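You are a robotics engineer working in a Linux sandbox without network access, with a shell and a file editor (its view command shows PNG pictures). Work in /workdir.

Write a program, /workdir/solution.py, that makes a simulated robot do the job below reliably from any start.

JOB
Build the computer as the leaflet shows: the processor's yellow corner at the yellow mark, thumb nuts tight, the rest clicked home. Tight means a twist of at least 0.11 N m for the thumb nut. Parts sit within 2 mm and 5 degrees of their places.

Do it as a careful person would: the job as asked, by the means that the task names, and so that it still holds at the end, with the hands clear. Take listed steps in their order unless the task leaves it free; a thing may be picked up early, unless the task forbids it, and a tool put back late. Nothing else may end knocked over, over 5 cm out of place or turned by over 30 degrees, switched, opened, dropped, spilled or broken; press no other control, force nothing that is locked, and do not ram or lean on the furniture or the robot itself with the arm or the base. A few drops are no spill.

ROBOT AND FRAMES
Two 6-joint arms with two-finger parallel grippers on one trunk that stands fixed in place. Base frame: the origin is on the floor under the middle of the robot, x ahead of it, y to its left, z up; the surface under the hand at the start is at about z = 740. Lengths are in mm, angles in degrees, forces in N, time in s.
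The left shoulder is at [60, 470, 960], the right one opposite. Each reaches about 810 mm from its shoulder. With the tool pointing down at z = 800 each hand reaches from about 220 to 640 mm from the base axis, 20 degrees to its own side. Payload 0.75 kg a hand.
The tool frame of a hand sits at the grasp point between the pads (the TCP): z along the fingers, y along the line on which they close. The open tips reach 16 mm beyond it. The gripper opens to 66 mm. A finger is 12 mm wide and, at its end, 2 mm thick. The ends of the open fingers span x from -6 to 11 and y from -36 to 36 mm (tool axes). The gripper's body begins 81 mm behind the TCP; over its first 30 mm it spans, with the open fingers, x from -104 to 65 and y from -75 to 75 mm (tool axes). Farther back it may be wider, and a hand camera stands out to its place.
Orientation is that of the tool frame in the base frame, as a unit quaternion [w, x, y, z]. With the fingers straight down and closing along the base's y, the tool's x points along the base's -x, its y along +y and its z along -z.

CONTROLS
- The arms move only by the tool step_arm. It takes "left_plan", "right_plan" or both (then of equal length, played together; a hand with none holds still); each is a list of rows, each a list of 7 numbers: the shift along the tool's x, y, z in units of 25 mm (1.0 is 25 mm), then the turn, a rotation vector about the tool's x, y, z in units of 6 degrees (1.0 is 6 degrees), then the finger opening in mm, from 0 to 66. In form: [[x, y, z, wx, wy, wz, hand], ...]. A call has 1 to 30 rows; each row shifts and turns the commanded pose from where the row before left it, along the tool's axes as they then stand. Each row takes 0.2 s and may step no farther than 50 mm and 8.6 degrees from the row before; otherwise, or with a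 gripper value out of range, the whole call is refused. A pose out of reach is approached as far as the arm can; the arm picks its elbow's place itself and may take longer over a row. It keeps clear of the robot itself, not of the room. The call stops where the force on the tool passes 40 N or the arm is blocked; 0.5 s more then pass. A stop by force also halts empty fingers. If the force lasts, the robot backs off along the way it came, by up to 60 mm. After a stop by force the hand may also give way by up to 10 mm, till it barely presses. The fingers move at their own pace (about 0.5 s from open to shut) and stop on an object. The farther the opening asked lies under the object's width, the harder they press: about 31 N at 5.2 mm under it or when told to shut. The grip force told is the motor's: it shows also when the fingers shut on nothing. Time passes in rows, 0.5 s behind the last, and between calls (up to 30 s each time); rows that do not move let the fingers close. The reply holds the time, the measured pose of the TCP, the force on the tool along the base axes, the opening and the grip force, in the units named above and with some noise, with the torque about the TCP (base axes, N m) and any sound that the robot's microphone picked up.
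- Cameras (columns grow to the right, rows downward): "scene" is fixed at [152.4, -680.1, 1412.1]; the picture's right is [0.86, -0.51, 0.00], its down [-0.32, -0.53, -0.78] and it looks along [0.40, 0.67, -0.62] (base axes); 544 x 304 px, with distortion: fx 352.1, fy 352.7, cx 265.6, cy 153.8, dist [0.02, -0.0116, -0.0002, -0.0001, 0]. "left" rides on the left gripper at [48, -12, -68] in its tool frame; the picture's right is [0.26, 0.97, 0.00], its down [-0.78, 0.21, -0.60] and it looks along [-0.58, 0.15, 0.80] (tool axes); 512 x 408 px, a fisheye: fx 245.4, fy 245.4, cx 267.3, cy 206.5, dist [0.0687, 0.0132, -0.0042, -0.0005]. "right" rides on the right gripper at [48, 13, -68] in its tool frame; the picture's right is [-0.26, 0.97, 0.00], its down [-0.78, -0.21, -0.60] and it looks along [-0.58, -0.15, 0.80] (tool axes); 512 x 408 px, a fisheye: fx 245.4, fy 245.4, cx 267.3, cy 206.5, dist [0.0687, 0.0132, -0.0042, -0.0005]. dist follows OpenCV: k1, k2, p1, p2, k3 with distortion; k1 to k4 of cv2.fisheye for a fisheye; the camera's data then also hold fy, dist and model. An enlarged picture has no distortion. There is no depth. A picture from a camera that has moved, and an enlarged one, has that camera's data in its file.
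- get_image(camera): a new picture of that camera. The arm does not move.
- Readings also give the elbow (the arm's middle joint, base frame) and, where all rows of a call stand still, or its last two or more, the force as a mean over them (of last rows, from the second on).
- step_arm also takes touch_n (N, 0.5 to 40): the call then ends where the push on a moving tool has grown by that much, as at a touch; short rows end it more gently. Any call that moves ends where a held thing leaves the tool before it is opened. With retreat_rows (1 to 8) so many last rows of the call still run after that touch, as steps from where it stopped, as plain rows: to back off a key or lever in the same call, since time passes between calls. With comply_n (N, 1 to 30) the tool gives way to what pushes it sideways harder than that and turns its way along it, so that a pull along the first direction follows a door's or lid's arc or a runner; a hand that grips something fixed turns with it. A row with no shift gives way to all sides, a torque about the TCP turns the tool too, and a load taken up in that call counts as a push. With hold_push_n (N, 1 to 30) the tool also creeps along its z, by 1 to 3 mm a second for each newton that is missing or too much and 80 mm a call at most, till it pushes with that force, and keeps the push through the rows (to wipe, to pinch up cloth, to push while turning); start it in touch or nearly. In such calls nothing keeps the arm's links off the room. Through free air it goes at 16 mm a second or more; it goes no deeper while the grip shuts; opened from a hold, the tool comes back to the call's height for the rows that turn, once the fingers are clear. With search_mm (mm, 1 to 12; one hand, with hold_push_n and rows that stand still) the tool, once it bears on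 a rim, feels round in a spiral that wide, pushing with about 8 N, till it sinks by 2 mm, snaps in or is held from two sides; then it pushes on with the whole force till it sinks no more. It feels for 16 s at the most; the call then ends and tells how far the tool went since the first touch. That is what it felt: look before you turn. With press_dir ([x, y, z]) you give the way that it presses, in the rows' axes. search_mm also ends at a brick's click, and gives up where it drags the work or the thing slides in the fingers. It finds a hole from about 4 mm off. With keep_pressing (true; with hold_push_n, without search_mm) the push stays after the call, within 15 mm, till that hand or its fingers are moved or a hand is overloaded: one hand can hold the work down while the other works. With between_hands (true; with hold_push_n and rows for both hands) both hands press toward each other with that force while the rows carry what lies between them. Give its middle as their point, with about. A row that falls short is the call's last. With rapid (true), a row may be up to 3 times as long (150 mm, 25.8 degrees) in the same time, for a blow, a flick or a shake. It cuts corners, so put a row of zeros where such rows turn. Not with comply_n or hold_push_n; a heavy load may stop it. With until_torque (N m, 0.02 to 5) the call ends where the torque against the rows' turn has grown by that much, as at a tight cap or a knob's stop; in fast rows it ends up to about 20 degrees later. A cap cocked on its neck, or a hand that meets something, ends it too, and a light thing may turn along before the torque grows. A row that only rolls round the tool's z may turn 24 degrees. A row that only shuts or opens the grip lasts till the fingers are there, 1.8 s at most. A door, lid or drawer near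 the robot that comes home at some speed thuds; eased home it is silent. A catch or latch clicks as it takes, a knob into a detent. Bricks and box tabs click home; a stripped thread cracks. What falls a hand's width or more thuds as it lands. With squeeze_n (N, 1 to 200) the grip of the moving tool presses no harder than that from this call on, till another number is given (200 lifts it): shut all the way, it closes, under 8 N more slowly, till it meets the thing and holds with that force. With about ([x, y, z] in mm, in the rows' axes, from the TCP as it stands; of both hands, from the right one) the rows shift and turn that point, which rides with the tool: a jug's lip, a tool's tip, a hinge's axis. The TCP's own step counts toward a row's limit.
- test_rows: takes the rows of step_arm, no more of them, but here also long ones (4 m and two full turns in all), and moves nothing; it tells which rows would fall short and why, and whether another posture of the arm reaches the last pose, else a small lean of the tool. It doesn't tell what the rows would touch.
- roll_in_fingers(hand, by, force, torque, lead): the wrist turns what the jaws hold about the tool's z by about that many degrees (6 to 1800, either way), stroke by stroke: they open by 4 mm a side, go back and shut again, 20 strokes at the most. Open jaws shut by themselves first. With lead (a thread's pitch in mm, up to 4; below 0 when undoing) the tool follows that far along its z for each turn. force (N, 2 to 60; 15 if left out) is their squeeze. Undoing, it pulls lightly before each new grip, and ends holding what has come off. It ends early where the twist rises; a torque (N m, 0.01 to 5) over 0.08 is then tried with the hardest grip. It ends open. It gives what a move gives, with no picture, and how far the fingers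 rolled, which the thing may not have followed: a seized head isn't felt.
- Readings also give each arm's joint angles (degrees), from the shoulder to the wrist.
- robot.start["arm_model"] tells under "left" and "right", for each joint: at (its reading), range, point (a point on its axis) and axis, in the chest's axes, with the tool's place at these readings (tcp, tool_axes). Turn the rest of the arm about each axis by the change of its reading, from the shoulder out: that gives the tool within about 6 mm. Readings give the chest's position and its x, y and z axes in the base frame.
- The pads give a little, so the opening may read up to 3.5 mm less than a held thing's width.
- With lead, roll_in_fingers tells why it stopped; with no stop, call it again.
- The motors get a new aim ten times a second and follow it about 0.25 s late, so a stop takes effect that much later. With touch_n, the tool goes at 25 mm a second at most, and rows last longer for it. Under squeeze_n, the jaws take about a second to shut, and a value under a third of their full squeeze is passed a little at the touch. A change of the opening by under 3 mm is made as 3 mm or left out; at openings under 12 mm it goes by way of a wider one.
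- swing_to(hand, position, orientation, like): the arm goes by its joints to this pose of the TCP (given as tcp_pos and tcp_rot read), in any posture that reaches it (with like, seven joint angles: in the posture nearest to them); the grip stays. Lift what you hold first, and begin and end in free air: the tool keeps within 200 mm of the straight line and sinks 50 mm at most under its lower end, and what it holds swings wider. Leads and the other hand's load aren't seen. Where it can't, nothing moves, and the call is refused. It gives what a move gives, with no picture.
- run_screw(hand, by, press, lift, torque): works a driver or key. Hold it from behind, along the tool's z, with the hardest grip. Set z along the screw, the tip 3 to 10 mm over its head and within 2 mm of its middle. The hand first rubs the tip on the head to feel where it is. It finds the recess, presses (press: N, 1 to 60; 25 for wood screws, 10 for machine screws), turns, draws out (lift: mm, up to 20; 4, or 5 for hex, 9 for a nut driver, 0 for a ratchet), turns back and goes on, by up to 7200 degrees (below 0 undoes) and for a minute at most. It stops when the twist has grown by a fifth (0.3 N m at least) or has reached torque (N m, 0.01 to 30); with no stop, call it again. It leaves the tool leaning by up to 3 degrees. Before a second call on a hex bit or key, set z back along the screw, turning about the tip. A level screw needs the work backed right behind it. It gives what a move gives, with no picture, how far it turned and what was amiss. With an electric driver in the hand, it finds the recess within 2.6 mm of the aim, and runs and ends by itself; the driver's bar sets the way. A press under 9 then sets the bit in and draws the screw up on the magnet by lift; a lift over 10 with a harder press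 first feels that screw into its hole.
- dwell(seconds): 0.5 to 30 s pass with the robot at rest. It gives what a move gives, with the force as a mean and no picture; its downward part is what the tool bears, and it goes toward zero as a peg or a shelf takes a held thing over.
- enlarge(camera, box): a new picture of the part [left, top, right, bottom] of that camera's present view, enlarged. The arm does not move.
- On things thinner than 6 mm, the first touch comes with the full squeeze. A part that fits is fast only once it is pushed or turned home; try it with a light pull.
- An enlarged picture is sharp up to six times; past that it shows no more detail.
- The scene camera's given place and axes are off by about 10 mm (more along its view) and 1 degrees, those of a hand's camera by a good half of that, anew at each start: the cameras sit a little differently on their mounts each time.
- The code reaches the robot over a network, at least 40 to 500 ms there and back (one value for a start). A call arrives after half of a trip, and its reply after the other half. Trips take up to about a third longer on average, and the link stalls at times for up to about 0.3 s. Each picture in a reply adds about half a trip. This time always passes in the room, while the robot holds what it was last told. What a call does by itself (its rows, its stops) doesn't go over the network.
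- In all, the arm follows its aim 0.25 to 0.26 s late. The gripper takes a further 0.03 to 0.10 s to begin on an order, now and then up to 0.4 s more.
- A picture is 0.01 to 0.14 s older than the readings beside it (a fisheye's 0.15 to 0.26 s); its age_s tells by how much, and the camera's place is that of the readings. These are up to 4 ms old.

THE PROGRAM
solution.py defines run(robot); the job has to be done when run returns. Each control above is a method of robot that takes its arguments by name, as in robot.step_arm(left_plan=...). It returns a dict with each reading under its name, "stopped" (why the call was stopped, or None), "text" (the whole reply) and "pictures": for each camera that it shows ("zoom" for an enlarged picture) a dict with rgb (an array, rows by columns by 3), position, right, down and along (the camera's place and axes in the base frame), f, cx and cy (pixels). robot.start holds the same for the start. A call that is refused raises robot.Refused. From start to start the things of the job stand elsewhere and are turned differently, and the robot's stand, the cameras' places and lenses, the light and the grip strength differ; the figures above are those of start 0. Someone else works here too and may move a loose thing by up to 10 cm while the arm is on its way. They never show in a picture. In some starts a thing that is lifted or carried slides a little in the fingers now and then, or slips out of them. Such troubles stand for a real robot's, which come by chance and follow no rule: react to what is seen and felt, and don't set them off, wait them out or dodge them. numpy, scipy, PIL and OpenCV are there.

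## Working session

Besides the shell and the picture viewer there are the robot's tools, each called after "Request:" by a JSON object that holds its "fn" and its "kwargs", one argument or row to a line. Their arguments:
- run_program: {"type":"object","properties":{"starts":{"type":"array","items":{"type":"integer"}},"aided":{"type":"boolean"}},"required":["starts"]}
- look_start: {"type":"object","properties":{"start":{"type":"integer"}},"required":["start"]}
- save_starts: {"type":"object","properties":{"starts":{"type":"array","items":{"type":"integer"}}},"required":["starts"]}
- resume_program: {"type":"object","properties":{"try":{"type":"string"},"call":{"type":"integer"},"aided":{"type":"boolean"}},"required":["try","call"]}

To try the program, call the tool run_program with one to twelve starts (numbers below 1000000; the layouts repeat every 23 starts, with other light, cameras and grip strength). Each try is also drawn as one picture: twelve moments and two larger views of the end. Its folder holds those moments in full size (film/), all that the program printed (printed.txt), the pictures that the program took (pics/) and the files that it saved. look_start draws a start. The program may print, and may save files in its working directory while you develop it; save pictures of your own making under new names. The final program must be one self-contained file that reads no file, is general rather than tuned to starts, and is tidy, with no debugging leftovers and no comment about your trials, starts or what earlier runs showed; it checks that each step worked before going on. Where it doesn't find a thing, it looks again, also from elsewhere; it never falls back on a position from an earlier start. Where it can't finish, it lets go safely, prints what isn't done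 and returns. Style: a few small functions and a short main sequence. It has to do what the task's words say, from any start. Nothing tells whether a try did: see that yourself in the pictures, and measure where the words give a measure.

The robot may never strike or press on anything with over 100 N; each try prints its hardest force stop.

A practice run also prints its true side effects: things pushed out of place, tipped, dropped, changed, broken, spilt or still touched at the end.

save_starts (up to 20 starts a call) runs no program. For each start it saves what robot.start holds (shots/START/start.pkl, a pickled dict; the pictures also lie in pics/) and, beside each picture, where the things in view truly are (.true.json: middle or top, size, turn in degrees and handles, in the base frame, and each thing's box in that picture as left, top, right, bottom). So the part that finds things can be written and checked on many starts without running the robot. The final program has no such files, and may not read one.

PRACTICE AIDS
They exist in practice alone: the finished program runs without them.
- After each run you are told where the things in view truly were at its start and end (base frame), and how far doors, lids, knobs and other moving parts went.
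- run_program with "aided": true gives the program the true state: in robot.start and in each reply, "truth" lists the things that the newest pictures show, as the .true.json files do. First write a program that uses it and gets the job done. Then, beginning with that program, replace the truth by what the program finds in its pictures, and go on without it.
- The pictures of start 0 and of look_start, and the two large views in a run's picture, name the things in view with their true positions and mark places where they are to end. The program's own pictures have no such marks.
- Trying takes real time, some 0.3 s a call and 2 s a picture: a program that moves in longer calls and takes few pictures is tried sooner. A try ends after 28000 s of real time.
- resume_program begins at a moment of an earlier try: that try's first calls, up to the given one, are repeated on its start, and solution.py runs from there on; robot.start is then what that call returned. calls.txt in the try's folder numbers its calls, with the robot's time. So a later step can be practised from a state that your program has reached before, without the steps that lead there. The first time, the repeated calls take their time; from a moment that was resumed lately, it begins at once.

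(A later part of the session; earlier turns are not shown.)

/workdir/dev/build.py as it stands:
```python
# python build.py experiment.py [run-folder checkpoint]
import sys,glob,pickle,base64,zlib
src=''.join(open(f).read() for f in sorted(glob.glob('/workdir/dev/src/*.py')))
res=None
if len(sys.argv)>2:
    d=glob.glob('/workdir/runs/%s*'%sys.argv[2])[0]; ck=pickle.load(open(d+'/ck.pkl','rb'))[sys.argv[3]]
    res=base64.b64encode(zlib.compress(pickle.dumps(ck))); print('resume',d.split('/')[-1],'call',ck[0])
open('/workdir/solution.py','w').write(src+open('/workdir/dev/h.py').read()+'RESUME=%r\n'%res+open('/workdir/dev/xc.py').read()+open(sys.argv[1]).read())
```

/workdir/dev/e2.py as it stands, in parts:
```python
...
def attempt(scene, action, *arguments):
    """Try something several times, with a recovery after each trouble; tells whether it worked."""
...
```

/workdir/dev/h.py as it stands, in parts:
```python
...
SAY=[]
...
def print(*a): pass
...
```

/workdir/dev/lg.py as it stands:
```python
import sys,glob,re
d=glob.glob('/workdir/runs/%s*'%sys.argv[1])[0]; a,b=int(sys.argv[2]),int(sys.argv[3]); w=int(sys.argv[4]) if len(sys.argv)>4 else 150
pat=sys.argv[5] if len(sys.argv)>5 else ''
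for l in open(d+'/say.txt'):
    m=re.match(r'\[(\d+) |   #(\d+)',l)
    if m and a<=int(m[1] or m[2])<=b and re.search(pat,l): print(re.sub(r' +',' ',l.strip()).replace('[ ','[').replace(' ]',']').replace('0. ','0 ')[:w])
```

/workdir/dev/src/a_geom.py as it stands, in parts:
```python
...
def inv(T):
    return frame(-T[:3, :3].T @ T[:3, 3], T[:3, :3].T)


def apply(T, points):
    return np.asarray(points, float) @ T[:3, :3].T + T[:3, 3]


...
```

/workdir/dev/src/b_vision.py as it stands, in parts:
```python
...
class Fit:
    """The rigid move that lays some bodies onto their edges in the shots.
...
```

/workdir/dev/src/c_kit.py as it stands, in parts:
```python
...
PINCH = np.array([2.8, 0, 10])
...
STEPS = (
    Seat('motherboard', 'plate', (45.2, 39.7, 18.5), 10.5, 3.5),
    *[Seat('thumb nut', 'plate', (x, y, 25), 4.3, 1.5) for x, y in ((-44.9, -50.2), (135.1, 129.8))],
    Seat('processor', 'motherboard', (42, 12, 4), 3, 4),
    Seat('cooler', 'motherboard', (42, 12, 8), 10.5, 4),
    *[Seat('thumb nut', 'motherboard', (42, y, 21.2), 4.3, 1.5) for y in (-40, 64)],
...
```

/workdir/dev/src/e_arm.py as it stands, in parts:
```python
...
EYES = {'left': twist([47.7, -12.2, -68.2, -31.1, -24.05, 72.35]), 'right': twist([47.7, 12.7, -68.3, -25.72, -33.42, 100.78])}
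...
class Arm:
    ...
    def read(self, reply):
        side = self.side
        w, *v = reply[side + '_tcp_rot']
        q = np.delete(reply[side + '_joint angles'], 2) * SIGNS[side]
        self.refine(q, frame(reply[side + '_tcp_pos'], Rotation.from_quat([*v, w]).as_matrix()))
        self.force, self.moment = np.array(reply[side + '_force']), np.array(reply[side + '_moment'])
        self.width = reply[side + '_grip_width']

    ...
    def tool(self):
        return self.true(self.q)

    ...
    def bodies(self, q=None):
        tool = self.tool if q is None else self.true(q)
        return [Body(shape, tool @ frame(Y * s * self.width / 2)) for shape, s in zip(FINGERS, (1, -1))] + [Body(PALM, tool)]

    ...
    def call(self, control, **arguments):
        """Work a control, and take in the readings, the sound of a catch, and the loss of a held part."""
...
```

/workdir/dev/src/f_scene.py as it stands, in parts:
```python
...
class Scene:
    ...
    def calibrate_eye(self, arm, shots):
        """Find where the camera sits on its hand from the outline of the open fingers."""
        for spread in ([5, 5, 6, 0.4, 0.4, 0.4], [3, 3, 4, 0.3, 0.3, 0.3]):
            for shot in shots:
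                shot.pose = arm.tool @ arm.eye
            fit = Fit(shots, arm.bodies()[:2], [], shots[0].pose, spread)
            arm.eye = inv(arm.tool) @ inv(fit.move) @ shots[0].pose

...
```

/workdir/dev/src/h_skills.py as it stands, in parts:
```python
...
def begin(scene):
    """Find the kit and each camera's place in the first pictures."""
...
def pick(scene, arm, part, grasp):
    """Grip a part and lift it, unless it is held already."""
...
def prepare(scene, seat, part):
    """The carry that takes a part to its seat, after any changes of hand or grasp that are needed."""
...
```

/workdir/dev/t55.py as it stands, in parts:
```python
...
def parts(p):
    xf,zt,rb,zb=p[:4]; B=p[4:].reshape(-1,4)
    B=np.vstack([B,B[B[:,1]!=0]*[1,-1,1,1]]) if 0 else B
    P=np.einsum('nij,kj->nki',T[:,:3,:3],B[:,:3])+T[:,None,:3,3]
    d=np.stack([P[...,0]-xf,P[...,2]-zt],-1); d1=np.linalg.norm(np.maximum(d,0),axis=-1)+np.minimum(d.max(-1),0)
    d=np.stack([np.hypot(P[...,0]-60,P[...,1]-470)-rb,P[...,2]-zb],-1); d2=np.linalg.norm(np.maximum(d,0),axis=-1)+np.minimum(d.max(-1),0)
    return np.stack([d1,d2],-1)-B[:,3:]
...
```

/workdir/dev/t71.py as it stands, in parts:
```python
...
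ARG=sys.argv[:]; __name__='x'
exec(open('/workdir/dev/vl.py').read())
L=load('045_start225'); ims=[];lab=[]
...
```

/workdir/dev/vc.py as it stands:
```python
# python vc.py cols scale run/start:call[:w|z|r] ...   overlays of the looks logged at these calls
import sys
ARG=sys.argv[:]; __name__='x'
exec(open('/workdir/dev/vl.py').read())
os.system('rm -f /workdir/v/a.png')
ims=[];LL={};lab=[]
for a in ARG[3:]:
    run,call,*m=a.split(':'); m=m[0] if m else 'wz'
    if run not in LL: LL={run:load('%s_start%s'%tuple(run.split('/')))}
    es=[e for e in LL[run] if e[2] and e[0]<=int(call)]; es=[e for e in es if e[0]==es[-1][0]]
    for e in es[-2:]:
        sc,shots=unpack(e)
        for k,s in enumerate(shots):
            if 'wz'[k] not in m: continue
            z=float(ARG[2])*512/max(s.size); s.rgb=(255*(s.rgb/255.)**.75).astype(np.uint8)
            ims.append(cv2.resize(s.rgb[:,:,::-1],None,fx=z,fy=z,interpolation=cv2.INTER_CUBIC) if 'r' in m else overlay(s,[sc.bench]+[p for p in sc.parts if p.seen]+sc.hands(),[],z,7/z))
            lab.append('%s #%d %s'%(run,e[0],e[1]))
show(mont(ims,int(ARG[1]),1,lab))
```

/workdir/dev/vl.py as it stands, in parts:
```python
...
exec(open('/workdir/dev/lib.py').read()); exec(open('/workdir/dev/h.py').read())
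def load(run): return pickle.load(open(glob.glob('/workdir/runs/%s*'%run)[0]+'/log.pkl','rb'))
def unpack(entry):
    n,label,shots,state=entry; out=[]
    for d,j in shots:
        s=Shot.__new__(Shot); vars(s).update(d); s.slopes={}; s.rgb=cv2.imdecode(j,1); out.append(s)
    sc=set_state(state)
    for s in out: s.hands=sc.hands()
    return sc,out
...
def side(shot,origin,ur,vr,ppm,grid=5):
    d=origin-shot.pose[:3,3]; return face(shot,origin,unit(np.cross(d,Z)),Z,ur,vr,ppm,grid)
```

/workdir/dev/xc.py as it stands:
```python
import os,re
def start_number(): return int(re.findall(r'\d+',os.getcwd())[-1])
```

View /workdir/v/a.png

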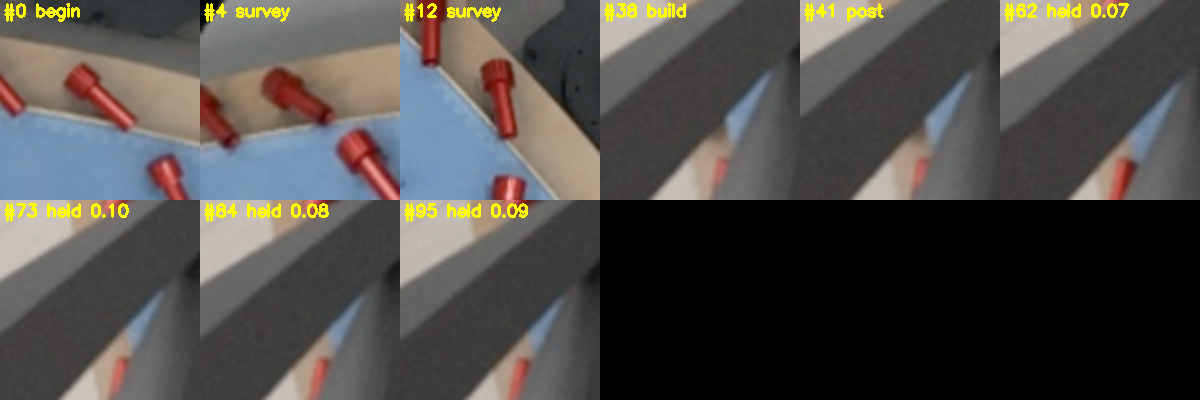

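```bash
cd /workdir/dev; cat > x10.py <<'EOF'
def experiment(scene):
    n=start_number()
    if n in (225,41):
        for k in range(14): scene.arms[0].call('dwell',seconds=30)
        scene.robot.get_image(camera='left')
    else:
        begin(scene); attempt(scene,look_round)
        carry=prepare(scene,STEPS[0],scene.parts[1])
        pick(scene,carry.arm,scene.parts[1],carry.grasp)
        for k in range(4): scene.arms[0].call('dwell',seconds=30)
    builtins.print([l for l in SAY if 'heard' in l])
T0=time.time()
LAST=16; WALL=6000
EOF
python build.py x10.py
```

```text
(no output)
```

Request:
{"fn": "run_program", "kwargs": {
  "starts": [225,41,64,87]
}}

```text
start 225: the program ran to its end; ended at 433 s after 15 calls; force stops 0; side effects: none; picture: runs/046_start225/film.png
truly, at the start (base frame, mm): green motherboard middle [550.0, 320.0, 775.0], turned -90.0 degrees; processor middle [385.0, 240.0, 760.0], turned -90.0 degrees; copper cooler middle [385.0, 360.0, 766.0], turned -90.0 degrees; thumb nut middle [316.0, 205.0, 752.0], turned 123.0 degrees; thumb nut middle [350.0, 115.0, 756.0], turned 109.0 degrees; thumb nut middle [309.0, 64.0, 751.0], turned -127.0 degrees; thumb nut middle [310.0, 5.0, 752.0], turned 152.0 degrees; cooler fan middle [380.0, -60.0, 755.0], turned -90.0 degrees; purple heat sink middle [365.0, -155.0, 755.0], turned -90.0 degrees; memory stick middle [590.0, -165.0, 768.0], turned -90.0 degrees; memory stick middle [590.0, -210.0, 768.0], turned -90.0 degrees; graphics card middle [480.0, -287.0, 787.0], turned -90.0 degrees; sound card middle [415.0, -291.0, 780.0], turned -90.0 degrees; teal drive middle [610.0, -270.0, 798.0], turned -90.0 degrees; teal drive middle [610.0, -330.0,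 798.0], turned -90.0 degrees; green power button middle [360.0, -260.0, 761.0], turned -90.0 degrees
truly, at the end (base frame, mm): green motherboard middle [550.0, 320.0, 775.0], turned -90.0 degrees; processor middle [385.0, 240.0, 760.0], turned -90.0 degrees; copper cooler middle [385.0, 360.0, 766.0], turned -90.0 degrees; thumb nut middle [316.0, 205.0, 752.0], turned 123.0 degrees; thumb nut middle [350.0, 115.0, 756.0], turned 109.0 degrees; thumb nut middle [309.0, 64.0, 751.0], turned -127.0 degrees; thumb nut middle [310.0, 5.0, 752.0], turned 152.0 degrees; cooler fan middle [380.0, -60.0, 755.0], turned -90.0 degrees; purple heat sink middle [365.0, -155.0, 755.0], turned -90.0 degrees; memory stick middle [590.0, -165.0, 768.0], turned -90.0 degrees; memory stick middle [590.0, -210.0, 768.0], turned -90.0 degrees; graphics card middle [480.0, -287.0, 787.0], turned -90.0 degrees; sound card middle [415.0, -291.0, 780.0], turned -90.0 degrees; teal drive middle [610.0, -270.0, 798.0], turned -90.0 degrees; teal drive middle [610.0, -330.0, 798.0], turned -90.0 degrees; green power button middle [360.0, -260.0, 761.0], turned -90.0 degrees
[]

start 41: the program ran to its end; ended at 434 s after 15 calls; force stops 0; side effects: none; picture: runs/046_start41/film.png
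truly, at the start (base frame, mm): green motherboard middle [550.0, 320.0, 775.0], turned -90.0 degrees; processor middle [385.0, 240.0, 760.0], turned -90.0 degrees; copper cooler middle [385.0, 360.0, 766.0], turned -90.0 degrees; thumb nut middle [316.0, 205.0, 752.0], turned 123.0 degrees; thumb nut middle [350.0, 115.0, 756.0], turned 109.0 degrees; thumb nut middle [309.0, 64.0, 751.0], turned -127.0 degrees; thumb nut middle [310.0, 5.0, 752.0], turned 152.0 degrees; cooler fan middle [380.0, -60.0, 755.0], turned -90.0 degrees; purple heat sink middle [365.0, -155.0, 755.0], turned -90.0 degrees; memory stick middle [590.0, -165.0, 768.0], turned -90.0 degrees; memory stick middle [590.0, -210.0, 768.0], turned -90.0 degrees; graphics card middle [480.0, -287.0, 787.0], turned -90.0 degrees; sound card middle [415.0, -291.0, 780.0], turned -90.0 degrees; teal drive middle [610.0, -270.0, 798.0], turned -90.0 degrees; teal drive middle [610.0, -330.0, 798.0], turned -90.0 degrees; green power button middle [360.0, -260.0, 761.0], turned -90.0 degrees
truly, at the end (base frame, mm): green motherboard middle [550.0, 320.0, 775.0], turned -90.0 degrees; processor middle [385.0, 240.0, 760.0], turned -90.0 degrees; copper cooler middle [385.0, 360.0, 766.0], turned -90.0 degrees; thumb nut middle [316.0, 205.0, 752.0], turned 123.0 degrees; thumb nut middle [350.0, 115.0, 756.0], turned 109.0 degrees; thumb nut middle [309.0, 64.0, 751.0], turned -127.0 degrees; thumb nut middle [310.0, 5.0, 752.0], turned 152.0 degrees; cooler fan middle [380.0, -60.0, 755.0], turned -90.0 degrees; purple heat sink middle [365.0, -155.0, 755.0], turned -90.0 degrees; memory stick middle [590.0, -165.0, 768.0], turned -90.0 degrees; memory stick middle [590.0, -210.0, 768.0], turned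 -90.0 degrees; graphics card middle [480.0, -287.0, 787.0], turned -90.0 degrees; sound card middle [415.0, -291.0, 780.0], turned -90.0 degrees; teal drive middle [610.0, -270.0, 798.0], turned -90.0 degrees; teal drive middle [610.0, -330.0, 798.0], turned -90.0 degrees; green power button middle [360.0, -260.0, 761.0], turned -90.0 degrees
[]

start 64: the program ran to its end; ended at 235 s after 55 calls; force stops 0; side effects: pc main is still touched; picture: runs/046_start64/film.png
truly, at the start (base frame, mm): green motherboard middle [550.0, 320.0, 775.0], turned -90.0 degrees; processor middle [385.0, 240.0, 760.0], turned -90.0 degrees; copper cooler middle [385.0, 360.0, 766.0], turned -90.0 degrees; thumb nut middle [316.0, 205.0, 752.0], turned 123.0 degrees; thumb nut middle [350.0, 115.0, 756.0], turned 109.0 degrees; thumb nut middle [309.0, 64.0, 751.0], turned -127.0 degrees; thumb nut middle [310.0, 5.0, 752.0], turned 152.0 degrees; cooler fan middle [380.0, -60.0, 755.0], turned -90.0 degrees; purple heat sink middle [365.0, -155.0, 755.0], turned -90.0 degrees; memory stick middle [590.0, -165.0, 768.0], turned -90.0 degrees; memory stick middle [590.0, -210.0, 768.0], turned -90.0 degrees; graphics card middle [480.0, -287.0, 787.0], turned -90.0 degrees; sound card middle [415.0, -291.0, 780.0], turned -90.0 degrees; teal drive middle [610.0, -270.0, 798.0], turned -90.0 degrees; teal drive middle [610.0, -330.0, 798.0], turned -90.0 degrees; green power button middle [360.0, -260.0, 761.0], turned -90.0 degrees
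truly, at the end (base frame, mm): green motherboard middle [553.0, 322.0, 808.0], turned -90.0 degrees; processor middle [385.0, 240.0, 760.0], turned -90.0 degrees; copper cooler middle [385.0, 360.0, 766.0], turned -90.0 degrees; thumb nut middle [316.0, 205.0, 752.0], turned 120.0 degrees; thumb nut middle [350.0, 115.0, 756.0], turned 109.0 degrees; thumb nut middle [309.0, 64.0, 751.0], turned -134.0 degrees; thumb nut middle [310.0, 5.0, 752.0], turned 152.0 degrees; cooler fan middle [380.0, -60.0, 755.0], turned -90.0 degrees; purple heat sink middle [365.0, -155.0, 755.0], turned -90.0 degrees; memory stick middle [590.0, -165.0, 768.0], turned -90.0 degrees; memory stick middle [590.0, -210.0, 768.0], turned -90.0 degrees; graphics card middle [480.0, -287.0, 787.0], turned -90.0 degrees; sound card middle [415.0, -291.0, 780.0], turned -90.0 degrees; teal drive middle [610.0, -270.0, 798.0], turned -90.0 degrees; teal drive middle [610.0, -330.0, 798.0], turned -90.0 degrees; green power button middle [360.0, -260.0, 761.0], turned -90.0 degrees
[]

start 87: the program ran to its end; ended at 237 s after 49 calls; force stops 0; side effects: pc main is still touched; picture: runs/046_start87/film.png
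truly, at the start (base frame, mm): green motherboard middle [550.0, 320.0, 775.0], turned -90.0 degrees; processor middle [385.0, 240.0, 760.0], turned -90.0 degrees; copper cooler middle [385.0, 360.0, 766.0], turned -90.0 degrees; thumb nut middle [316.0, 205.0, 752.0], turned 123.0 degrees; thumb nut middle [350.0, 115.0, 756.0], turned 109.0 degrees; thumb nut middle [309.0, 64.0, 751.0], turned -127.0 degrees; thumb nut middle [310.0, 5.0, 752.0], turned 152.0 degrees; cooler fan middle [380.0, -60.0, 755.0], turned -90.0 degrees; purple heat sink middle [365.0, -155.0, 755.0], turned -90.0 degrees; memory stick middle [590.0, -165.0, 768.0], turned -90.0 degrees; memory stick middle [590.0, -210.0, 768.0], turned -90.0 degrees; graphics card middle [480.0, -287.0, 787.0], turned -90.0 degrees; sound card middle [415.0, -291.0, 780.0], turned -90.0 degrees; teal drive middle [610.0, -270.0, 798.0], turned -90.0 degrees; teal drive middle [610.0, -330.0, 798.0], turned -90.0 degrees; green power button middle [360.0, -260.0, 761.0], turned -90.0 degrees
truly, at the end (base frame, mm): green motherboard middle [551.0, 317.0, 808.0], turned -91.0 degrees; processor middle [385.0, 240.0, 760.0], turned -90.0 degrees; copper cooler middle [385.0, 360.0, 766.0], turned -90.0 degrees; thumb nut middle [316.0, 205.0, 752.0], turned 120.0 degrees; thumb nut middle [350.0, 115.0, 756.0], turned 109.0 degrees; thumb nut middle [309.0, 64.0, 751.0], turned -136.0 degrees; thumb nut middle [310.0, 5.0, 751.0], turned 152.0 degrees; cooler fan middle [380.0, -60.0, 755.0], turned -90.0 degrees; purple heat sink middle [365.0, -155.0, 755.0], turned -90.0 degrees; memory stick middle [590.0, -165.0, 768.0], turned -90.0 degrees; memory stick middle [590.0, -210.0, 768.0], turned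 -90.0 degrees; graphics card middle [480.0, -287.0, 787.0], turned -90.0 degrees; sound card middle [415.0, -291.0, 780.0], turned -90.0 degrees; teal drive middle [610.0, -270.0, 798.0], turned -90.0 degrees; teal drive middle [610.0, -330.0, 798.0], turned -90.0 degrees; green power button middle [360.0, -260.0, 761.0], turned -90.0 degrees
[]
```

```bash
cd /workdir/dev; grep -n "STEP 12" ../runs/045_start211/say.txt; awk '/STEP 12/{f=1} f' ../runs/045_start211/say.txt | sed 's/  */ /g' | cut -c1-170 | head -40; echo ...; tail -22 ../runs/045_start211/say.txt | cut -c1-170
```

```text
617:[1998 3512s] STEP 12 True wall 3753 cpu 498
[1998 3512s] STEP 12 True wall 3753 cpu 498
[1999 3515s] checkpoint s12
[1999 3515s] INSTALL power button right 0.28 [ -2.7 0.72 33. 178.46 -23.49 0. ] 0.0 18.917813101484192
[2003 3521s] build 0.75 [ 0.42 0.19 -0.71 -0.1 0.07 0. ] [-17.11 32.85 0. 0. 0. -1.31]
[2013 3537s] pick look 0.71 [-1.85 -0.76 -0.22 0.09 -0.23 1.05]
[2013 3537s] spot power button 0.34
[2017 3541s] pick look 0.69 [ 0.26 0.27 -0.08 0.01 -0.05 0.28]
[2018 3544s] at grasp True [-0.07 0.64 0.92 0.21 -0.05 0.08]
[2019 3545s] gripped 20.4 [-0.39 -0.23 -0.19 -0.04 0.04 0.26] [ 0.4 -0.4 0.5]
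[2029 3556s] slide 0.18 None
[2029 3556s] sight True [True, True] [ 2.24 3.17 41.48 0.08 -1.26 1.09] [-0.15 1.29 -2.92 0.34 -0.04 0.03]
[2032 3562s] settled True [0.12 0.48 0.61 0.06 0.21 0.17]
[2038 3565s] slide 0.2 None
[2038 3565s] sight False [True, True] [ 3.11 2.89 21.02 0.66 -0.38 1.37] [-0.46 0.12 -2.92 0.01 0.05 0. ]
[2039 3568s] settled True [-0.67 -0.55 -0.11 0.58 -0.24 -0.11]
[2045 3571s] slide 0.2 None
[2045 3571s] sight True [True, True] [ 0.45 -0.19 22.06 0.73 -0.27 1.35] [-0.63 0.6 -4.18 0.03 -0.11 0.01]
[2054 3581s] peck 0 [ 0.91 0.58 17.96 1.09 -0.61 -0.73] [0.5 0.5 7. ]
[2063 3590s] peck 1 [-0.34 0.97 18.39 0.12 -0.43 0.79] [-1.8 0.6 6.9]
[2071 3598s] peck 2 [-1.96 3.33 18.66 0.06 -0.42 -1.83] [ 0.1 -3.9 4.7]
[2082 3608s] peck 3 [-0.18 1.61 19.21 0.7 -0.36 -0.37] [1.1 3.4 3.1]
[2090 3614s] slide 0.2 None
[2090 3614s] sight False [True, True] [ 5.43 3.54 17.67 0.67 -1.11 0.42] [-0.74 0.2 -4.18 -0.02 -0.09 0. ]
[2094 3621s] settled True [ 0.58 -0.37 -0.22 0.1 -0.06 -0.06]
[2100 3624s] slide 0.2 None
[2100 3624s] sight True [True, True] [ 3.65 0.71 22.46 0.3 -0.63 0.5 ] [-0.85 0.4 -4.74 0.03 -0.05 0.01]
[2100 3624s] TROUBLE the power button has slid too far in the fingers
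[2106 3632s] slide 0.13 None
[2113 3651s] build 0.83 [-0.92 -1.06 -0.31 -0.09 0.3 -0.49] [-17.71 32.08 0. 0. 0. -1.84]
[2115 3653s] build 0.83 [-0.29 -0.04 -0.36 -0.1 0.32 0.15] [-17.79 31.78 0. 0. 0. -1.74]
[2115 3653s] RELAY inf 0.01 right [-106.93 -194.36 0. 0. 0. 142.23]
[2120 3662s] slide 0.18 (np.float64(0.6193367650144492), array([ 3.18, 0.93, -3.74, -0.26, 1.23, -0.13]))
[2129 3672s] set down 0 1.81 [ 0.98 -0.2 -1.19 -0.14 0.03 -0.35]
[2138 3682s] spot power button 0.07
[2138 3682s] study 0.73 [-113.11 -192.76 12.96] [-0.01 -0.03 1. ] 145.61
[2143 3689s] spot power button 0.34
[2143 3689s] reconsider [1.17 1.16 0.21 0.26 0.17 0.16] [ 1. 1. -0. 0. -0. 0.]
[2143 3689s] reconsider [1.17 1.17 0.54] [ 1. 1. -1.]
[2143 3689s] study 0.62 [-113.73 -192.53 13.38] [0.01 0.03 1. ] 145.18
[2143 3689s] INSTALL power button right 0.29 [ 0.72 -2.7 33. 109.58 142.8 0. ] 0.0 19.40799152758924
...
[4009 5732s] press 20 [-69.54 -99.48 -35.01] [ 0.   0.8 22.6] 20.0 42.07
Traceback (most recent call last):
  File "solution.py", line 2012, in install
    insert(scene, arm, seat, host.pose @ place, host)
    ~~~~~~^^^^^^^^^^^^^^^^^^^^^^^^^^^^^^^^^^^^^^^^^^^
  File "solution.py", line 1893, in insert
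    if sight(scene, arm, goal, host) and lodged(part, goal, seat):
       ~~~~~^^^^^^^^^^^^^^^^^^^^^^^^
  File "solution.py", line 1839, in sight
    own = scene.look(arm, point, radius, host=host if len(scene.build()) > 1 else None)
  File "solution.py", line 1115, in look
    shots, marks = self.pictures(arm, point, radius), self.marks(without)
                   ~~~~~~~~~~~~~^^^^^^^^^^^^^^^^^^^^
  File "solution.py", line 1092, in pictures
    found.insert(0, self.robot.get_image(camera=arm.side)['pictures'][arm.side])
                    ~~~~~~~~~~~~~~~~~~~~^^^^^^^^^^^^^^^^^
  File "solution.py", line 2319, in g
    if time.time()-T0>WALL: raise RuntimeError('wall limit')
                            ^^^^^^^^^^^^^^^^^^^^^^^^^^^^^^^^
RuntimeError: wall limit

[4013 5735s] end
```

```bash
cd /workdir/dev; python lg.py 045_start211 2143 4009 130 'TROUBLE|INSTALL|RELAY|gripped|DONE|heard' | head -30;  python lg.py 045_start211 2143 2420 130 'sight|peck|slide [0-9. ]+\(|press' | head -60; python vc.py 4 0.6 045/211:2029 045/211:2045 045/211:2100 045/211:2120
```

```text
[2143 3689s] INSTALL power button right 0.29 [0.72 -2.7 33. 109.58 142.8 0.] 0.0 19.40799152758924
[2163 3725s] gripped 22.4 [0.27 0.96 1.16 0.15 -0.05 0.03] [0.3 0.5 -1.]
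[2488 4058s] TROUBLE the power button does not go into its place
[2500 4073s] INSTALL power button right 0.17 [-3.99 4.43 41.97 104.82 135.36 -10.06] 10.84 21.887662661815746
[2764 4338s] TROUBLE the power button does not go into its place
[2778 4360s] INSTALL power button right 0.17 [-2.23 2.2 38.73 107.32 139.36 -5.43] 5.36 23.172027230748164
[3014 4599s] TROUBLE the power button does not go into its place
[3026 4617s] INSTALL power button right 0.28 [-4.37 5.76 41.29 102.95 132.81 -13.28] 14.57 28.87522388345888
[3462 5093s] TROUBLE the power button does not go into its place
[3479 5126s] INSTALL power button right 0.26 [-3.74 13.95 74.22 101.25 131.95 -14.64] 16.45 24.32275743947386
[3868 5566s] TROUBLE the power button does not go into its place
[3882 5591s] INSTALL power button right 0.49 [-3.74 13.95 74.22 101.25 131.95 -14.64] 16.45 30.866151242248023
[2173 3738s] slide 0.14 (np.float64(0.40677424562531517), array([3.02, -1.99, -3.7 , 0.75, 0.19, -0.1]))
[2173 3738s] sight True [True, True] [-1.5 6.93 37.95 2.33 0.82 0.21] [-2.8 0.9 4.66 -1.61 -0.78 0.08]
[2182 3747s] slide 0.24 (np.float64(0.4547775002198728), array([2.7 , 0.95, 0.81, -2.44, 0.24, 0.14]))
[2182 3747s] sight True [True, True] [-1.47 1.98 21.23 -1.98 0.78 0.73] [-3.16 0.5 3.71 -0.06 -1.19 -0.13]
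[2190 3755s] slide 0.28 (np.float64(0.44792986803829604), array([2.77, 0.63, 0.15, 0.73, 0.43, -0.01]))
[2190 3755s] sight True [True, True] [-1.15 1.42 21.73 0.56 -0.31 0.51] [-3.12 0.3 3.22 -0.77 -0.84 0.03]
[2197 3761s] slide 0.21 (np.float64(0.4837857304300409), array([3.13, 0.68, 0.27, -2.32, 0.06, 0.06]))
[2197 3761s] sight True [True, True] [0.42 -0.43 22.9 -1.22 -0.67 0.6] [-3.41 0.19 2.85 1.05 -0.54 -0.1]
[2207 3772s] peck 0 [1.08 -0.03 15.37 0.87 -1.13 -0.38] [-2.3 -3.6 5.6]
[2214 3780s] peck 1 [1.4 0.68 15.57 0.63 -0.6 0.02] [1.8 0.7 8.2]
[2228 3793s] peck 2 [0.57 0.18 15.51 0.19 -0.82 -0.08] [-3.7 -4.1 7.3]
[2238 3802s] peck 3 [1.36 1.46 15.39 0.54 -0.41 0.1] [1.8 1.8 6.]
[2246 3808s] slide 0.26 (np.float64(0.4507218789149988), array([2.76, 0.65, -0.63, 4.32, 1.4 , 0.23]))
[2246 3808s] sight True [True, True] [-3.82 7.14 22.04 4.54 0.77 0.35] [-3.15 0.25 3.21 -3.05 -1.45 -0.15]
[2254 3817s] sight True [True, True] [-2.17 0.33 16.54 -0.39 -0.91 0.2] [-1.87 2.34 5.82 -2.56 -0.9 -0.07]
[2263 3825s] sight False [True, True] [-1.66 1.19 20.63 0.07 -0.08 0.01] [-0.71 2.65 5.82 -2.61 -0.7 -0.]
[2270 3832s] slide 0.24 (np.float64(0.45225870134076235), array([2.38, 1.65, 1.56, -1.71, 0.26, 0.24]))
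[2270 3832s] sight True [True, True] [2.74 0.7 22.59 -1.76 0.22 0.16] [-3.22 0.69 3.85 -0.75 -1.02 -0.24]
[2283 3846s] peck 4 [2.16 -1.25 13.71 -0.03 -0.48 -0.73] [-7.2 -9.8 9.9]
[2293 3856s] peck 5 [0.96 0.66 14.74 1.18 -1.2 0.24] [-2.3 -3.8 5.3]
[2307 3869s] peck 6 [1.12 -0.21 14.86 0.42 -0.13 -0.3] [-2.7 -4.2 8.]
[2318 3879s] peck 7 [1.34 2.31 14.78 0.89 -1.29 0.23] [1.1 1.1 6.]
[2326 3885s] slide 0.33 (np.float64(0.4693820281630005), array([2.82, 0.71, -0.09, 1.87, 0.78, -0.05]))
[2326 3885s] sight True [True, True] [-3.83 5.36 19.97 2. 0.44 0.01] [-3.27 0.65 3.8 -2.44 -1.18 0.07]
[2333 3892s] slide 0.21 (np.float64(0.41956893346312174), array([2.57, 0.21, -0.77, -0.8 , -0.01, 0.09]))
[2333 3892s] sight True [True, True] [-0.56 -0.19 21.32 -0.82 -0.38 -0.22] [-3.02 0.78 4.14 -1.56 -0.9 -0.07]
[2344 3904s] peck 8 [1.76 -2.01 6.79 -1.81 -0.24 -0.62] [-8.2 -11.6 12.5]
[2345 3906s] press 8 [-48.72 -79.27 18.94] [0 -1.5 14.1] 22.4 49.86
[2346 3907s] press 14 [-48.61 -79.51 18.88] [0.9 -1.1 20.] 22.4 49.82
[2347 3909s] press 20 [-48.41 -79.52 18.79] [-1. -1.3 30.] 22.4 49.79
[2354 3914s] sight True [True, True] [-1.36 0.41 5.54 0.27 0.27 -1.08] [-1.8 2.3 6.44 -2.58 -0.77 -0.07]
[2364 3926s] peck 9 [1.1 -2.21 5.38 -0.33 -0.86 -0.83] [-9.6 -14. 11.2]
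[2365 3928s] press 8 [-49.34 -79.43 17.44] [-0.4 -1. 15.7] 22.4 49.26
[2366 3929s] press 14 [-49.18 -79.65 17.39] [-0.2 -1.6 22.6] 22.4 49.26
[2367 3931s] press 20 [-49.19 -79.81 17.25] [0.3 -3.2 28.7] 22.4 49.17
[2374 3936s] sight True [True, True] [-1.52 -0.21 4.38 1.36 -0.21 -1.72] [-1.71 3.52 7.48 -3.24 -0.86 -0.07]
[2379 3944s] peck 10 [-0.19 -2.54 4.36 -1.25 0.59 0.33] [-13.4 -15. 12.7]
[2380 3945s] press 8 [-50.54 -79.89 16.55] [-3.2 -3. 17.2] 22.4 51.37
[2381 3947s] press 14 [-50.39 -80.12 16.47] [-3.3 -4.3 19.9] 22.4 51.29
[2382 3949s] press 20 [-50.17 -80.23 16.43] [-4.3 -4.8 29.4] 22.4 51.28
[2389 3953s] sight True [True, True] [-2.34 -1.83 2.86 -0.34 1.43 -0.12] [-1.57 4.16 8.15 -3.88 -1.04 -0.08]
[2394 3961s] peck 11 [-0.26 -3.03 3.07 -1.19 0.91 0.2] [-21.1 -20.3 17.1]
[2395 3963s] press 8 [-50.81 -80.52 15.31] [-3.3 -4.8 17.3] 22.4 51.79
[2396 3964s] press 14 [-50.62 -80.69 15.34] [-3. -4.5 21.9] 22.4 51.69
[2397 3966s] press 20 [-50.53 -80.98 15.44] [-3.4 -4.5 29.1] 22.4 51.66
[2404 3971s] sight True [True, True] [-2.44 -2.2 2.49 -0.39 1.67 -0.06] [-1.59 4.67 8.6 -4.2 -1.18 -0.08]
[2412 3980s] sight False [True, True] [-2.62 1.97 20.32 -0.22 -0.16 0.29] [-1.27 4.75 8.6 -4.21 -1.13 -0.]
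```

View /workdir/v/a.png

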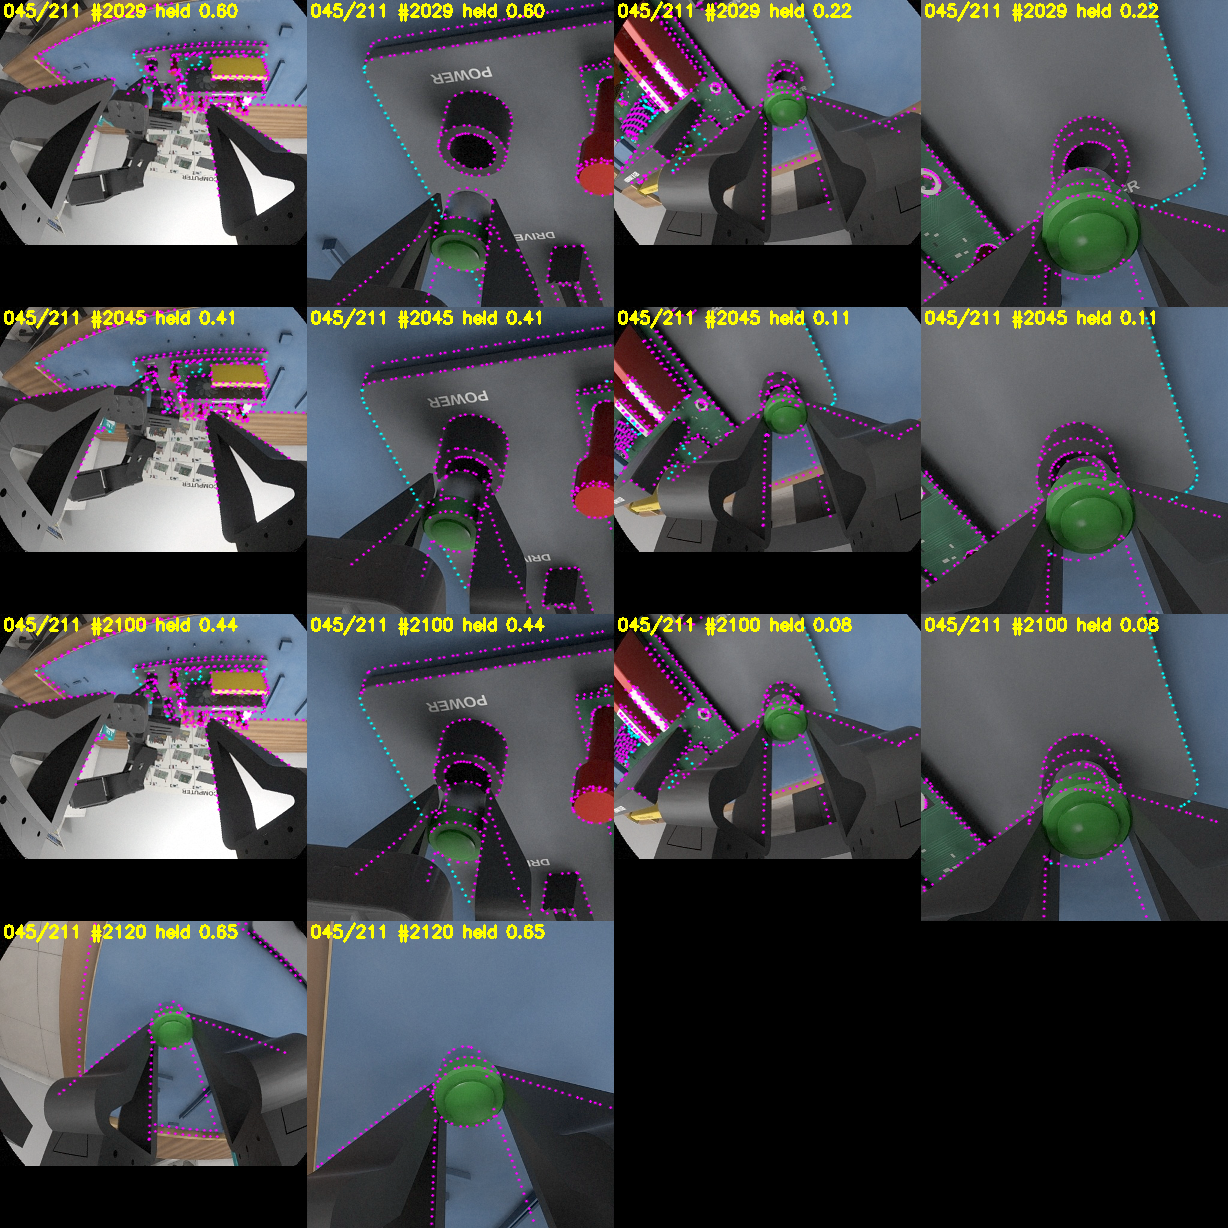

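```bash
cd /workdir/dev; cat src/b_vision.py | sed -n '/^class Shot/,$p'; cat lib.py | head -40
```

```text
class Shot:
    """A picture and the pose of the camera that took it."""

    def __init__(self, picture, pose, hands=()):
        self.rgb, self.pose, self.hands = picture['rgb'], pose, list(hands)
        self.size = np.array(self.rgb.shape[1::-1])
        self.f = np.array([picture['f'], picture.get('fy', picture['f'])])
        self.c = np.array([picture['cx'], picture['cy']]) - 0.5
        self.model = picture.get('model')
        self.k = picture.get('dist')
        self.slopes = {}

    def bend(self, a):
        """Distorted radius in focal lengths at an angle from the axis."""
        if self.model == 'fisheye':
            return a * (1 + sum(k * a ** (2 * i + 2) for i, k in enumerate(self.k)))
        r = np.tan(np.minimum(a, 1.4))
        return r * (1 + self.k[0] * r ** 2 + self.k[1] * np.minimum(r, 1.2) ** 4) if self.model else r

    def project(self, points):
        q = apply(inv(self.pose), points)
        r = np.maximum(np.hypot(q[..., 0], q[..., 1]), 1e-9)
        a = np.minimum(np.arctan2(r, q[..., 2]), 1.6)
        return q[..., :2] * (self.bend(a) / r)[..., None] * self.f + self.c

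    def rays(self, pixels):
        q = (pixels - self.c) / self.f
        r = np.maximum(np.linalg.norm(q, axis=-1), 1e-9)
        table = np.linspace(0, 1.4, 1500)
        a = np.interp(r, self.bend(table), table)
        return np.concatenate([q * (np.sin(a) / r)[..., None], np.cos(a)[..., None]], -1) @ self.pose[:3, :3].T

    def inside(self, pixels, margin=4):
        ok = ((pixels > margin) & (pixels < self.size - 1 - margin)).all(-1)
        if self.model == 'fisheye':
            ok &= np.linalg.norm(pixels - self.c, axis=-1) < 1.1 * self.f[0] - margin
        return ok

    def slope(self, blur):
        """Colour gradients along x and y, scaled to the height of a step."""
        if blur not in self.slopes:
            smooth = cv2.GaussianBlur(tone(self.rgb), (0, 0), blur)
            gain = 2.5 * np.hypot(blur, 1) / 8
            self.slopes[blur] = np.dstack([cv2.Sobel(smooth, -1, 1, 0, scale=gain),
                                           cv2.Sobel(smooth, -1, 0, 1, scale=gain)])
        return self.slopes[blur]


def lookup(image, pixels):
    flat = pixels.reshape(len(pixels), -1, 2).astype(np.float32)
    parts = [cv2.remap(image[..., i:i + 3], flat, None, cv2.INTER_LINEAR) for i in range(0, image.shape[2], 3)]
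    return np.concatenate(parts, -1).reshape(*pixels.shape[:-1], -1)


class Edges:
    """The edges of some bodies that a shot should show, with the colour step across each."""

    def __init__(self, shot, bodies, others, gap=5.0):
        self.shot = shot
        eye = shot.pose[:3, 3]
        found = [self.facing(body, gap) for body in bodies]
        points, tangents, weight = (np.concatenate(part) for part in zip(*found))
        pixels = shot.project(points)
        along = unit(shot.project(points + 0.1 * tangents) - pixels)
        across = along[:, ::-1] * [-1, 1]
        n, distance = len(points), np.linalg.norm(points - eye, axis=1)
        sides = [shot.rays(pixels + side * across) for side in (1.2, -1.2)]
        depth, index, normal, colour = cast(bodies + others, eye, np.vstack([unit(points - eye), *sides]))
        ok = (depth[:n] > distance - 0.4) & (np.minimum(depth[n:2 * n], depth[2 * n:]) > distance * 0.96 - 2)
        tones = tone(np.nan_to_num(colour[n:], nan=120))
        step = tones[:n] - tones[n:]
        size = np.linalg.norm(step, axis=1)
        known = (index[n:2 * n] >= 0) & (index[2 * n:] >= 0)
        crease = (normal[n:2 * n] * normal[2 * n:]).sum(1) < 0.8
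        signed = size > np.where(known, 0.4, 1.2)
        ok &= signed | ((crease | (size > 0.15)) & (np.maximum(tones[:n], tones[n:]).max(1) > 4.0))
        self.points, self.pixels, self.across = points[ok], pixels[ok], across[ok]
        self.step, self.signed = unit(step)[ok].astype(np.float32), signed[ok]
        self.weight = (weight * np.where(signed, np.minimum(size, 1), 0.3))[ok]

    def facing(self, body, gap):
        """Samples of one body that face the camera, thinned to a gap in pixels."""
        shot, rows = self.shot, body.shape.samples
        view = apply(inv(body.pose), shot.pose[:3, 3]) - rows[:, :3]
        front = [(view * rows[:, k:k + 3]).sum(1) > 0 for k in (6, 9)]
        sharp = (rows[:, 6:9] * rows[:, 9:12]).sum(1) < 0.8
        rows = rows[(front[0] != front[1]) | (front[0] & sharp)]
        points, tangents = apply(body.pose, rows[:, :3]), rows[:, 3:6] @ body.pose[:3, :3].T
        pixels = shot.project(points)
        length = np.linalg.norm(shot.project(points + tangents * rows[:, 12:13]) - pixels, axis=1)
        total = np.cumsum(np.minimum(length, gap) * shot.inside(pixels)) // gap
        keep = np.diff(total, prepend=0) > 0
        return points[keep], tangents[keep], rows[keep, 13]

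    def motion(self, base):
        """Pixel motion of the samples per unit of each of the six pose changes in the base frame."""
        local = apply(inv(base), self.points)
        moves = [self.shot.project(apply(base @ twist(0.05 * d), local)) for d in np.eye(6)]
        return (np.stack(moves, -1) - self.pixels[..., None]) / 0.05

    def response(self, pixels, blur, some=slice(None)):
        """How well the picture at these pixels (samples by trials) looks like each edge, from 0 to 1."""
        g = lookup(self.shot.slope(blur), pixels)
        across, step = self.across[some, None].astype(np.float32), self.step[some, None]
        normal = g[..., :3] * across[..., :1] + g[..., 3:] * across[..., 1:]
        skew = np.linalg.norm(g[..., :3] * across[..., 1:] - g[..., 3:] * across[..., :1], axis=-1)
        size = np.linalg.norm(normal, axis=-1)
        match = (normal * step).sum(-1)
        match = np.where(self.signed[some, None], match - 0.4 * np.sqrt(np.maximum(size ** 2 - match ** 2, 0)), size)
        match = np.maximum(match - 0.7 * skew, 0)
        return match / (match + 0.25)

    def measure(self, reach, blur):
        """Offset to the best edge nearby along each sample's normal, and its strength."""
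        offsets = np.arange(-reach, reach + 0.1, 0.5)
        score = self.response(self.pixels[:, None] + offsets[:, None] * self.across[:, None], blur)
        peak = (score[:, 1:-1] >= score[:, :-2]) & (score[:, 1:-1] > score[:, 2:])
        best = (score[:, 1:-1] * peak * np.exp(-0.7 * (offsets[1:-1] / reach) ** 2)).argmax(1)
        rows = np.arange(len(best))
        a, b, c = (score[rows, best + k] for k in range(3))
        exact = offsets[best + 1] + 0.25 * np.clip((c - a) / np.maximum(2 * b - a - c, 1e-6), -1, 1)
        return exact, b * peak[rows, best] * (b > 0.15)


class Fit:
    """The rigid move that lays some bodies onto their edges in the shots.

    `spread` gives the expected error (mm and degrees) along and about the axes of `base`:
    six numbers, or the square root of a covariance matrix. A move that large costs `price` in score.
    """

    def __init__(self, shots, bodies, others, base, spread, search=True, price=0.002):
        self.shots, self.bodies, self.others = shots, bodies, others
        self.base, self.spread = base, np.diag(spread) if np.ndim(spread) == 1 else spread
        self.change, self.score, self.count = np.zeros(6), 0.0, 0
        self.doubt = self.spread @ self.spread.T
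        if search:
            self.search(price)
        for reach, blur in ((5, 1.3), (3, 0.9)):
            self.refine(reach, blur)

    @property
    def move(self):
        return self.base @ twist(self.change) @ inv(self.base)

    @property
    def good(self):
        return self.score > 0.4 and self.count > 12

    def edges(self, gap):
        bodies = [Body(b.shape, self.move @ b.pose) for b in self.bodies]
        found = [Edges(shot, bodies, self.others, gap) for shot in self.shots]
        return [e for e in found if len(e.points) > 3]

    def search(self, price, trials=500):
        """Annealed random search through the expected error, from blurred to sharp."""
        rng = np.random.default_rng(0)
        sets = []
        for e in self.edges(5):
            some = rng.permutation(len(e.points))[:400 // len(self.shots)]
            sets.append((e, some, e.motion(self.base)[some] @ self.spread))
        if not sets:
            return
        motion = np.concatenate([m for _, _, m in sets])
        metric = np.einsum('nij,nik->jk', motion, motion) / len(motion)
        wide = np.sqrt(np.trace(metric))
        pool, blurs = np.zeros((1, 6)), [b for b in (9, 6, 6, 4, 4, 2.5, 2.5, 1.3) if b < max(0.5 * wide, 3)]
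        for k, blur in enumerate(blurs):
            scatter = np.linalg.cholesky(np.linalg.inv(np.eye(6) + (k > 0) * metric / blur ** 2))
            count = trials * (1 if k else 4)
            pool = np.vstack([pool, pool[rng.integers(len(pool), size=count)] + rng.normal(size=(count, 6)) @ scatter.T])
            score = sum(e.weight[some] @ e.response(e.pixels[some, None] + np.einsum('nij,tj->nti', m, pool), blur, some)
                        for e, some, m in sets) / sum(e.weight[some].sum() for e, some, _ in sets)
            pool = pool[np.argsort(price * (pool ** 2).sum(1) - score)[:24 if k < 3 else 8]]
        self.change = self.spread @ pool[0]

    def refine(self, reach, blur):
        """Robust least squares on the distances to the nearest matching edges."""
        found = self.edges(4)
        if not found:
            self.score, self.count = 0.0, 0
            return
        base = self.base @ twist(self.change)
        J = np.vstack([np.einsum('ni,nij->nj', e.across, e.motion(base)) for e in found])
        offset, strength = (np.concatenate(part) for part in zip(*(e.measure(reach, blur) for e in found)))
        weight = np.concatenate([e.weight for e in found])
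        prior, d = np.linalg.inv(self.spread @ self.spread.T), np.zeros(6)
        for scale in np.geomspace(0.6 * reach, 0.25 * reach, 6):
            w = weight * strength / (1 + ((offset - J @ d) / scale) ** 2) ** 2
            information = J.T @ (J * w[:, None]) + prior
            d = np.linalg.solve(information, J.T @ (w * offset) - prior @ self.change)
        self.change = untwist(twist(self.change) @ twist(d))
        good = (np.abs(offset - J @ d) < 1.3) & (strength > 0)
        self.score, self.count = (weight * good).sum() / weight.sum(), int(good.sum())
        self.doubt = np.linalg.inv(information)


def hue(rgb):
    """Colour without its brightness."""
    t = tone(rgb)
    return t - t.mean(-1, keepdims=True)
# loads the solution's modules for offline work
import glob,pickle,sys,time,os,json
for f in sorted(glob.glob('/workdir/dev/src/*.py')): exec(compile(open(f).read(),f,'exec'),globals())
sys.path.insert(0,'/workdir/dev')
from mont import mont
np.set_printoptions(precision=2,suppress=True,linewidth=200)
_t=open('/workdir/dev/dv.py').read(); exec(_t[_t.index('def overlay'):])
class Fake:
    def __init__(s,n): s.start=pickle.load(open(f'/workdir/shots/{n}/start.pkl','rb'))
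OFF={2:(50,0),9:(50,0),19:(50,0),5:(0,-50),16:(0,-50),21:(0,-50),7:(50,-50),8:(0,50),18:(0,50),17:(0,-100),22:(0,100)}
```

```bash
cd /workdir/dev; cat > t72.py <<'EOF'
import sys
ARG=sys.argv[:]; __name__='x'
exec(open('/workdir/dev/vl.py').read())
for d in sorted(glob.glob('/workdir/runs/%s*'%ARG[1])):
    L=load(d.split('/')[-1]); 
    es=[e for e in L if e[1] in('begin','survey')][:10]
    for a in (0,1):
        mine=[es[a]]+es[2+4*a:6+4*a]; out=[]; allshots=[]
        for e in mine:
            sc,shots=unpack(e); arm=sc.arms[a]; used=arm.eye; arm.eye=EYES[arm.side]
            sc.calibrate_eye(arm,shots); allshots+=shots
            shots[0].pose=arm.tool@arm.eye
            f=Fit(shots,arm.bodies()[:2],[],shots[0].pose,[.3,.3,.3,.03,.03,.03])
            # where the pinch point is thought to be, seen from the camera, in tool axes
            out.append('%s %.2f'%(np.round(apply(used@inv(arm.eye),PINCH)-PINCH,1),f.score))
        arm.eye=EYES[arm.side]; sc.calibrate_eye(arm,allshots)
        print(d[-3:],arm.side[0],np.round(used[:3,3]-EYES[arm.side][:3,3],1),'|',' '.join(out[1:]).replace('  ',' '),'| all',np.round(apply(used@inv(arm.eye),PINCH)-PINCH,1),out[0][-4:])
EOF
python t72.py 045
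```

```text
(no output)
```

```bash
cd /workdir/dev; sed -i 's/^# python vw.py.*$//' vl.py; python t72.py 045 2>&1 | tail -30; ls -d /workdir/runs/045* | head -2; sed -i "s#for d in sorted(glob.glob('/workdir/runs/%s\*'%ARG\[1\])):#for d in sorted(glob.glob('/workdir/runs/%s*'%ARG[1])):#" t72.py
```

```text
/workdir/runs/045_start207
/workdir/runs/045_start211
```

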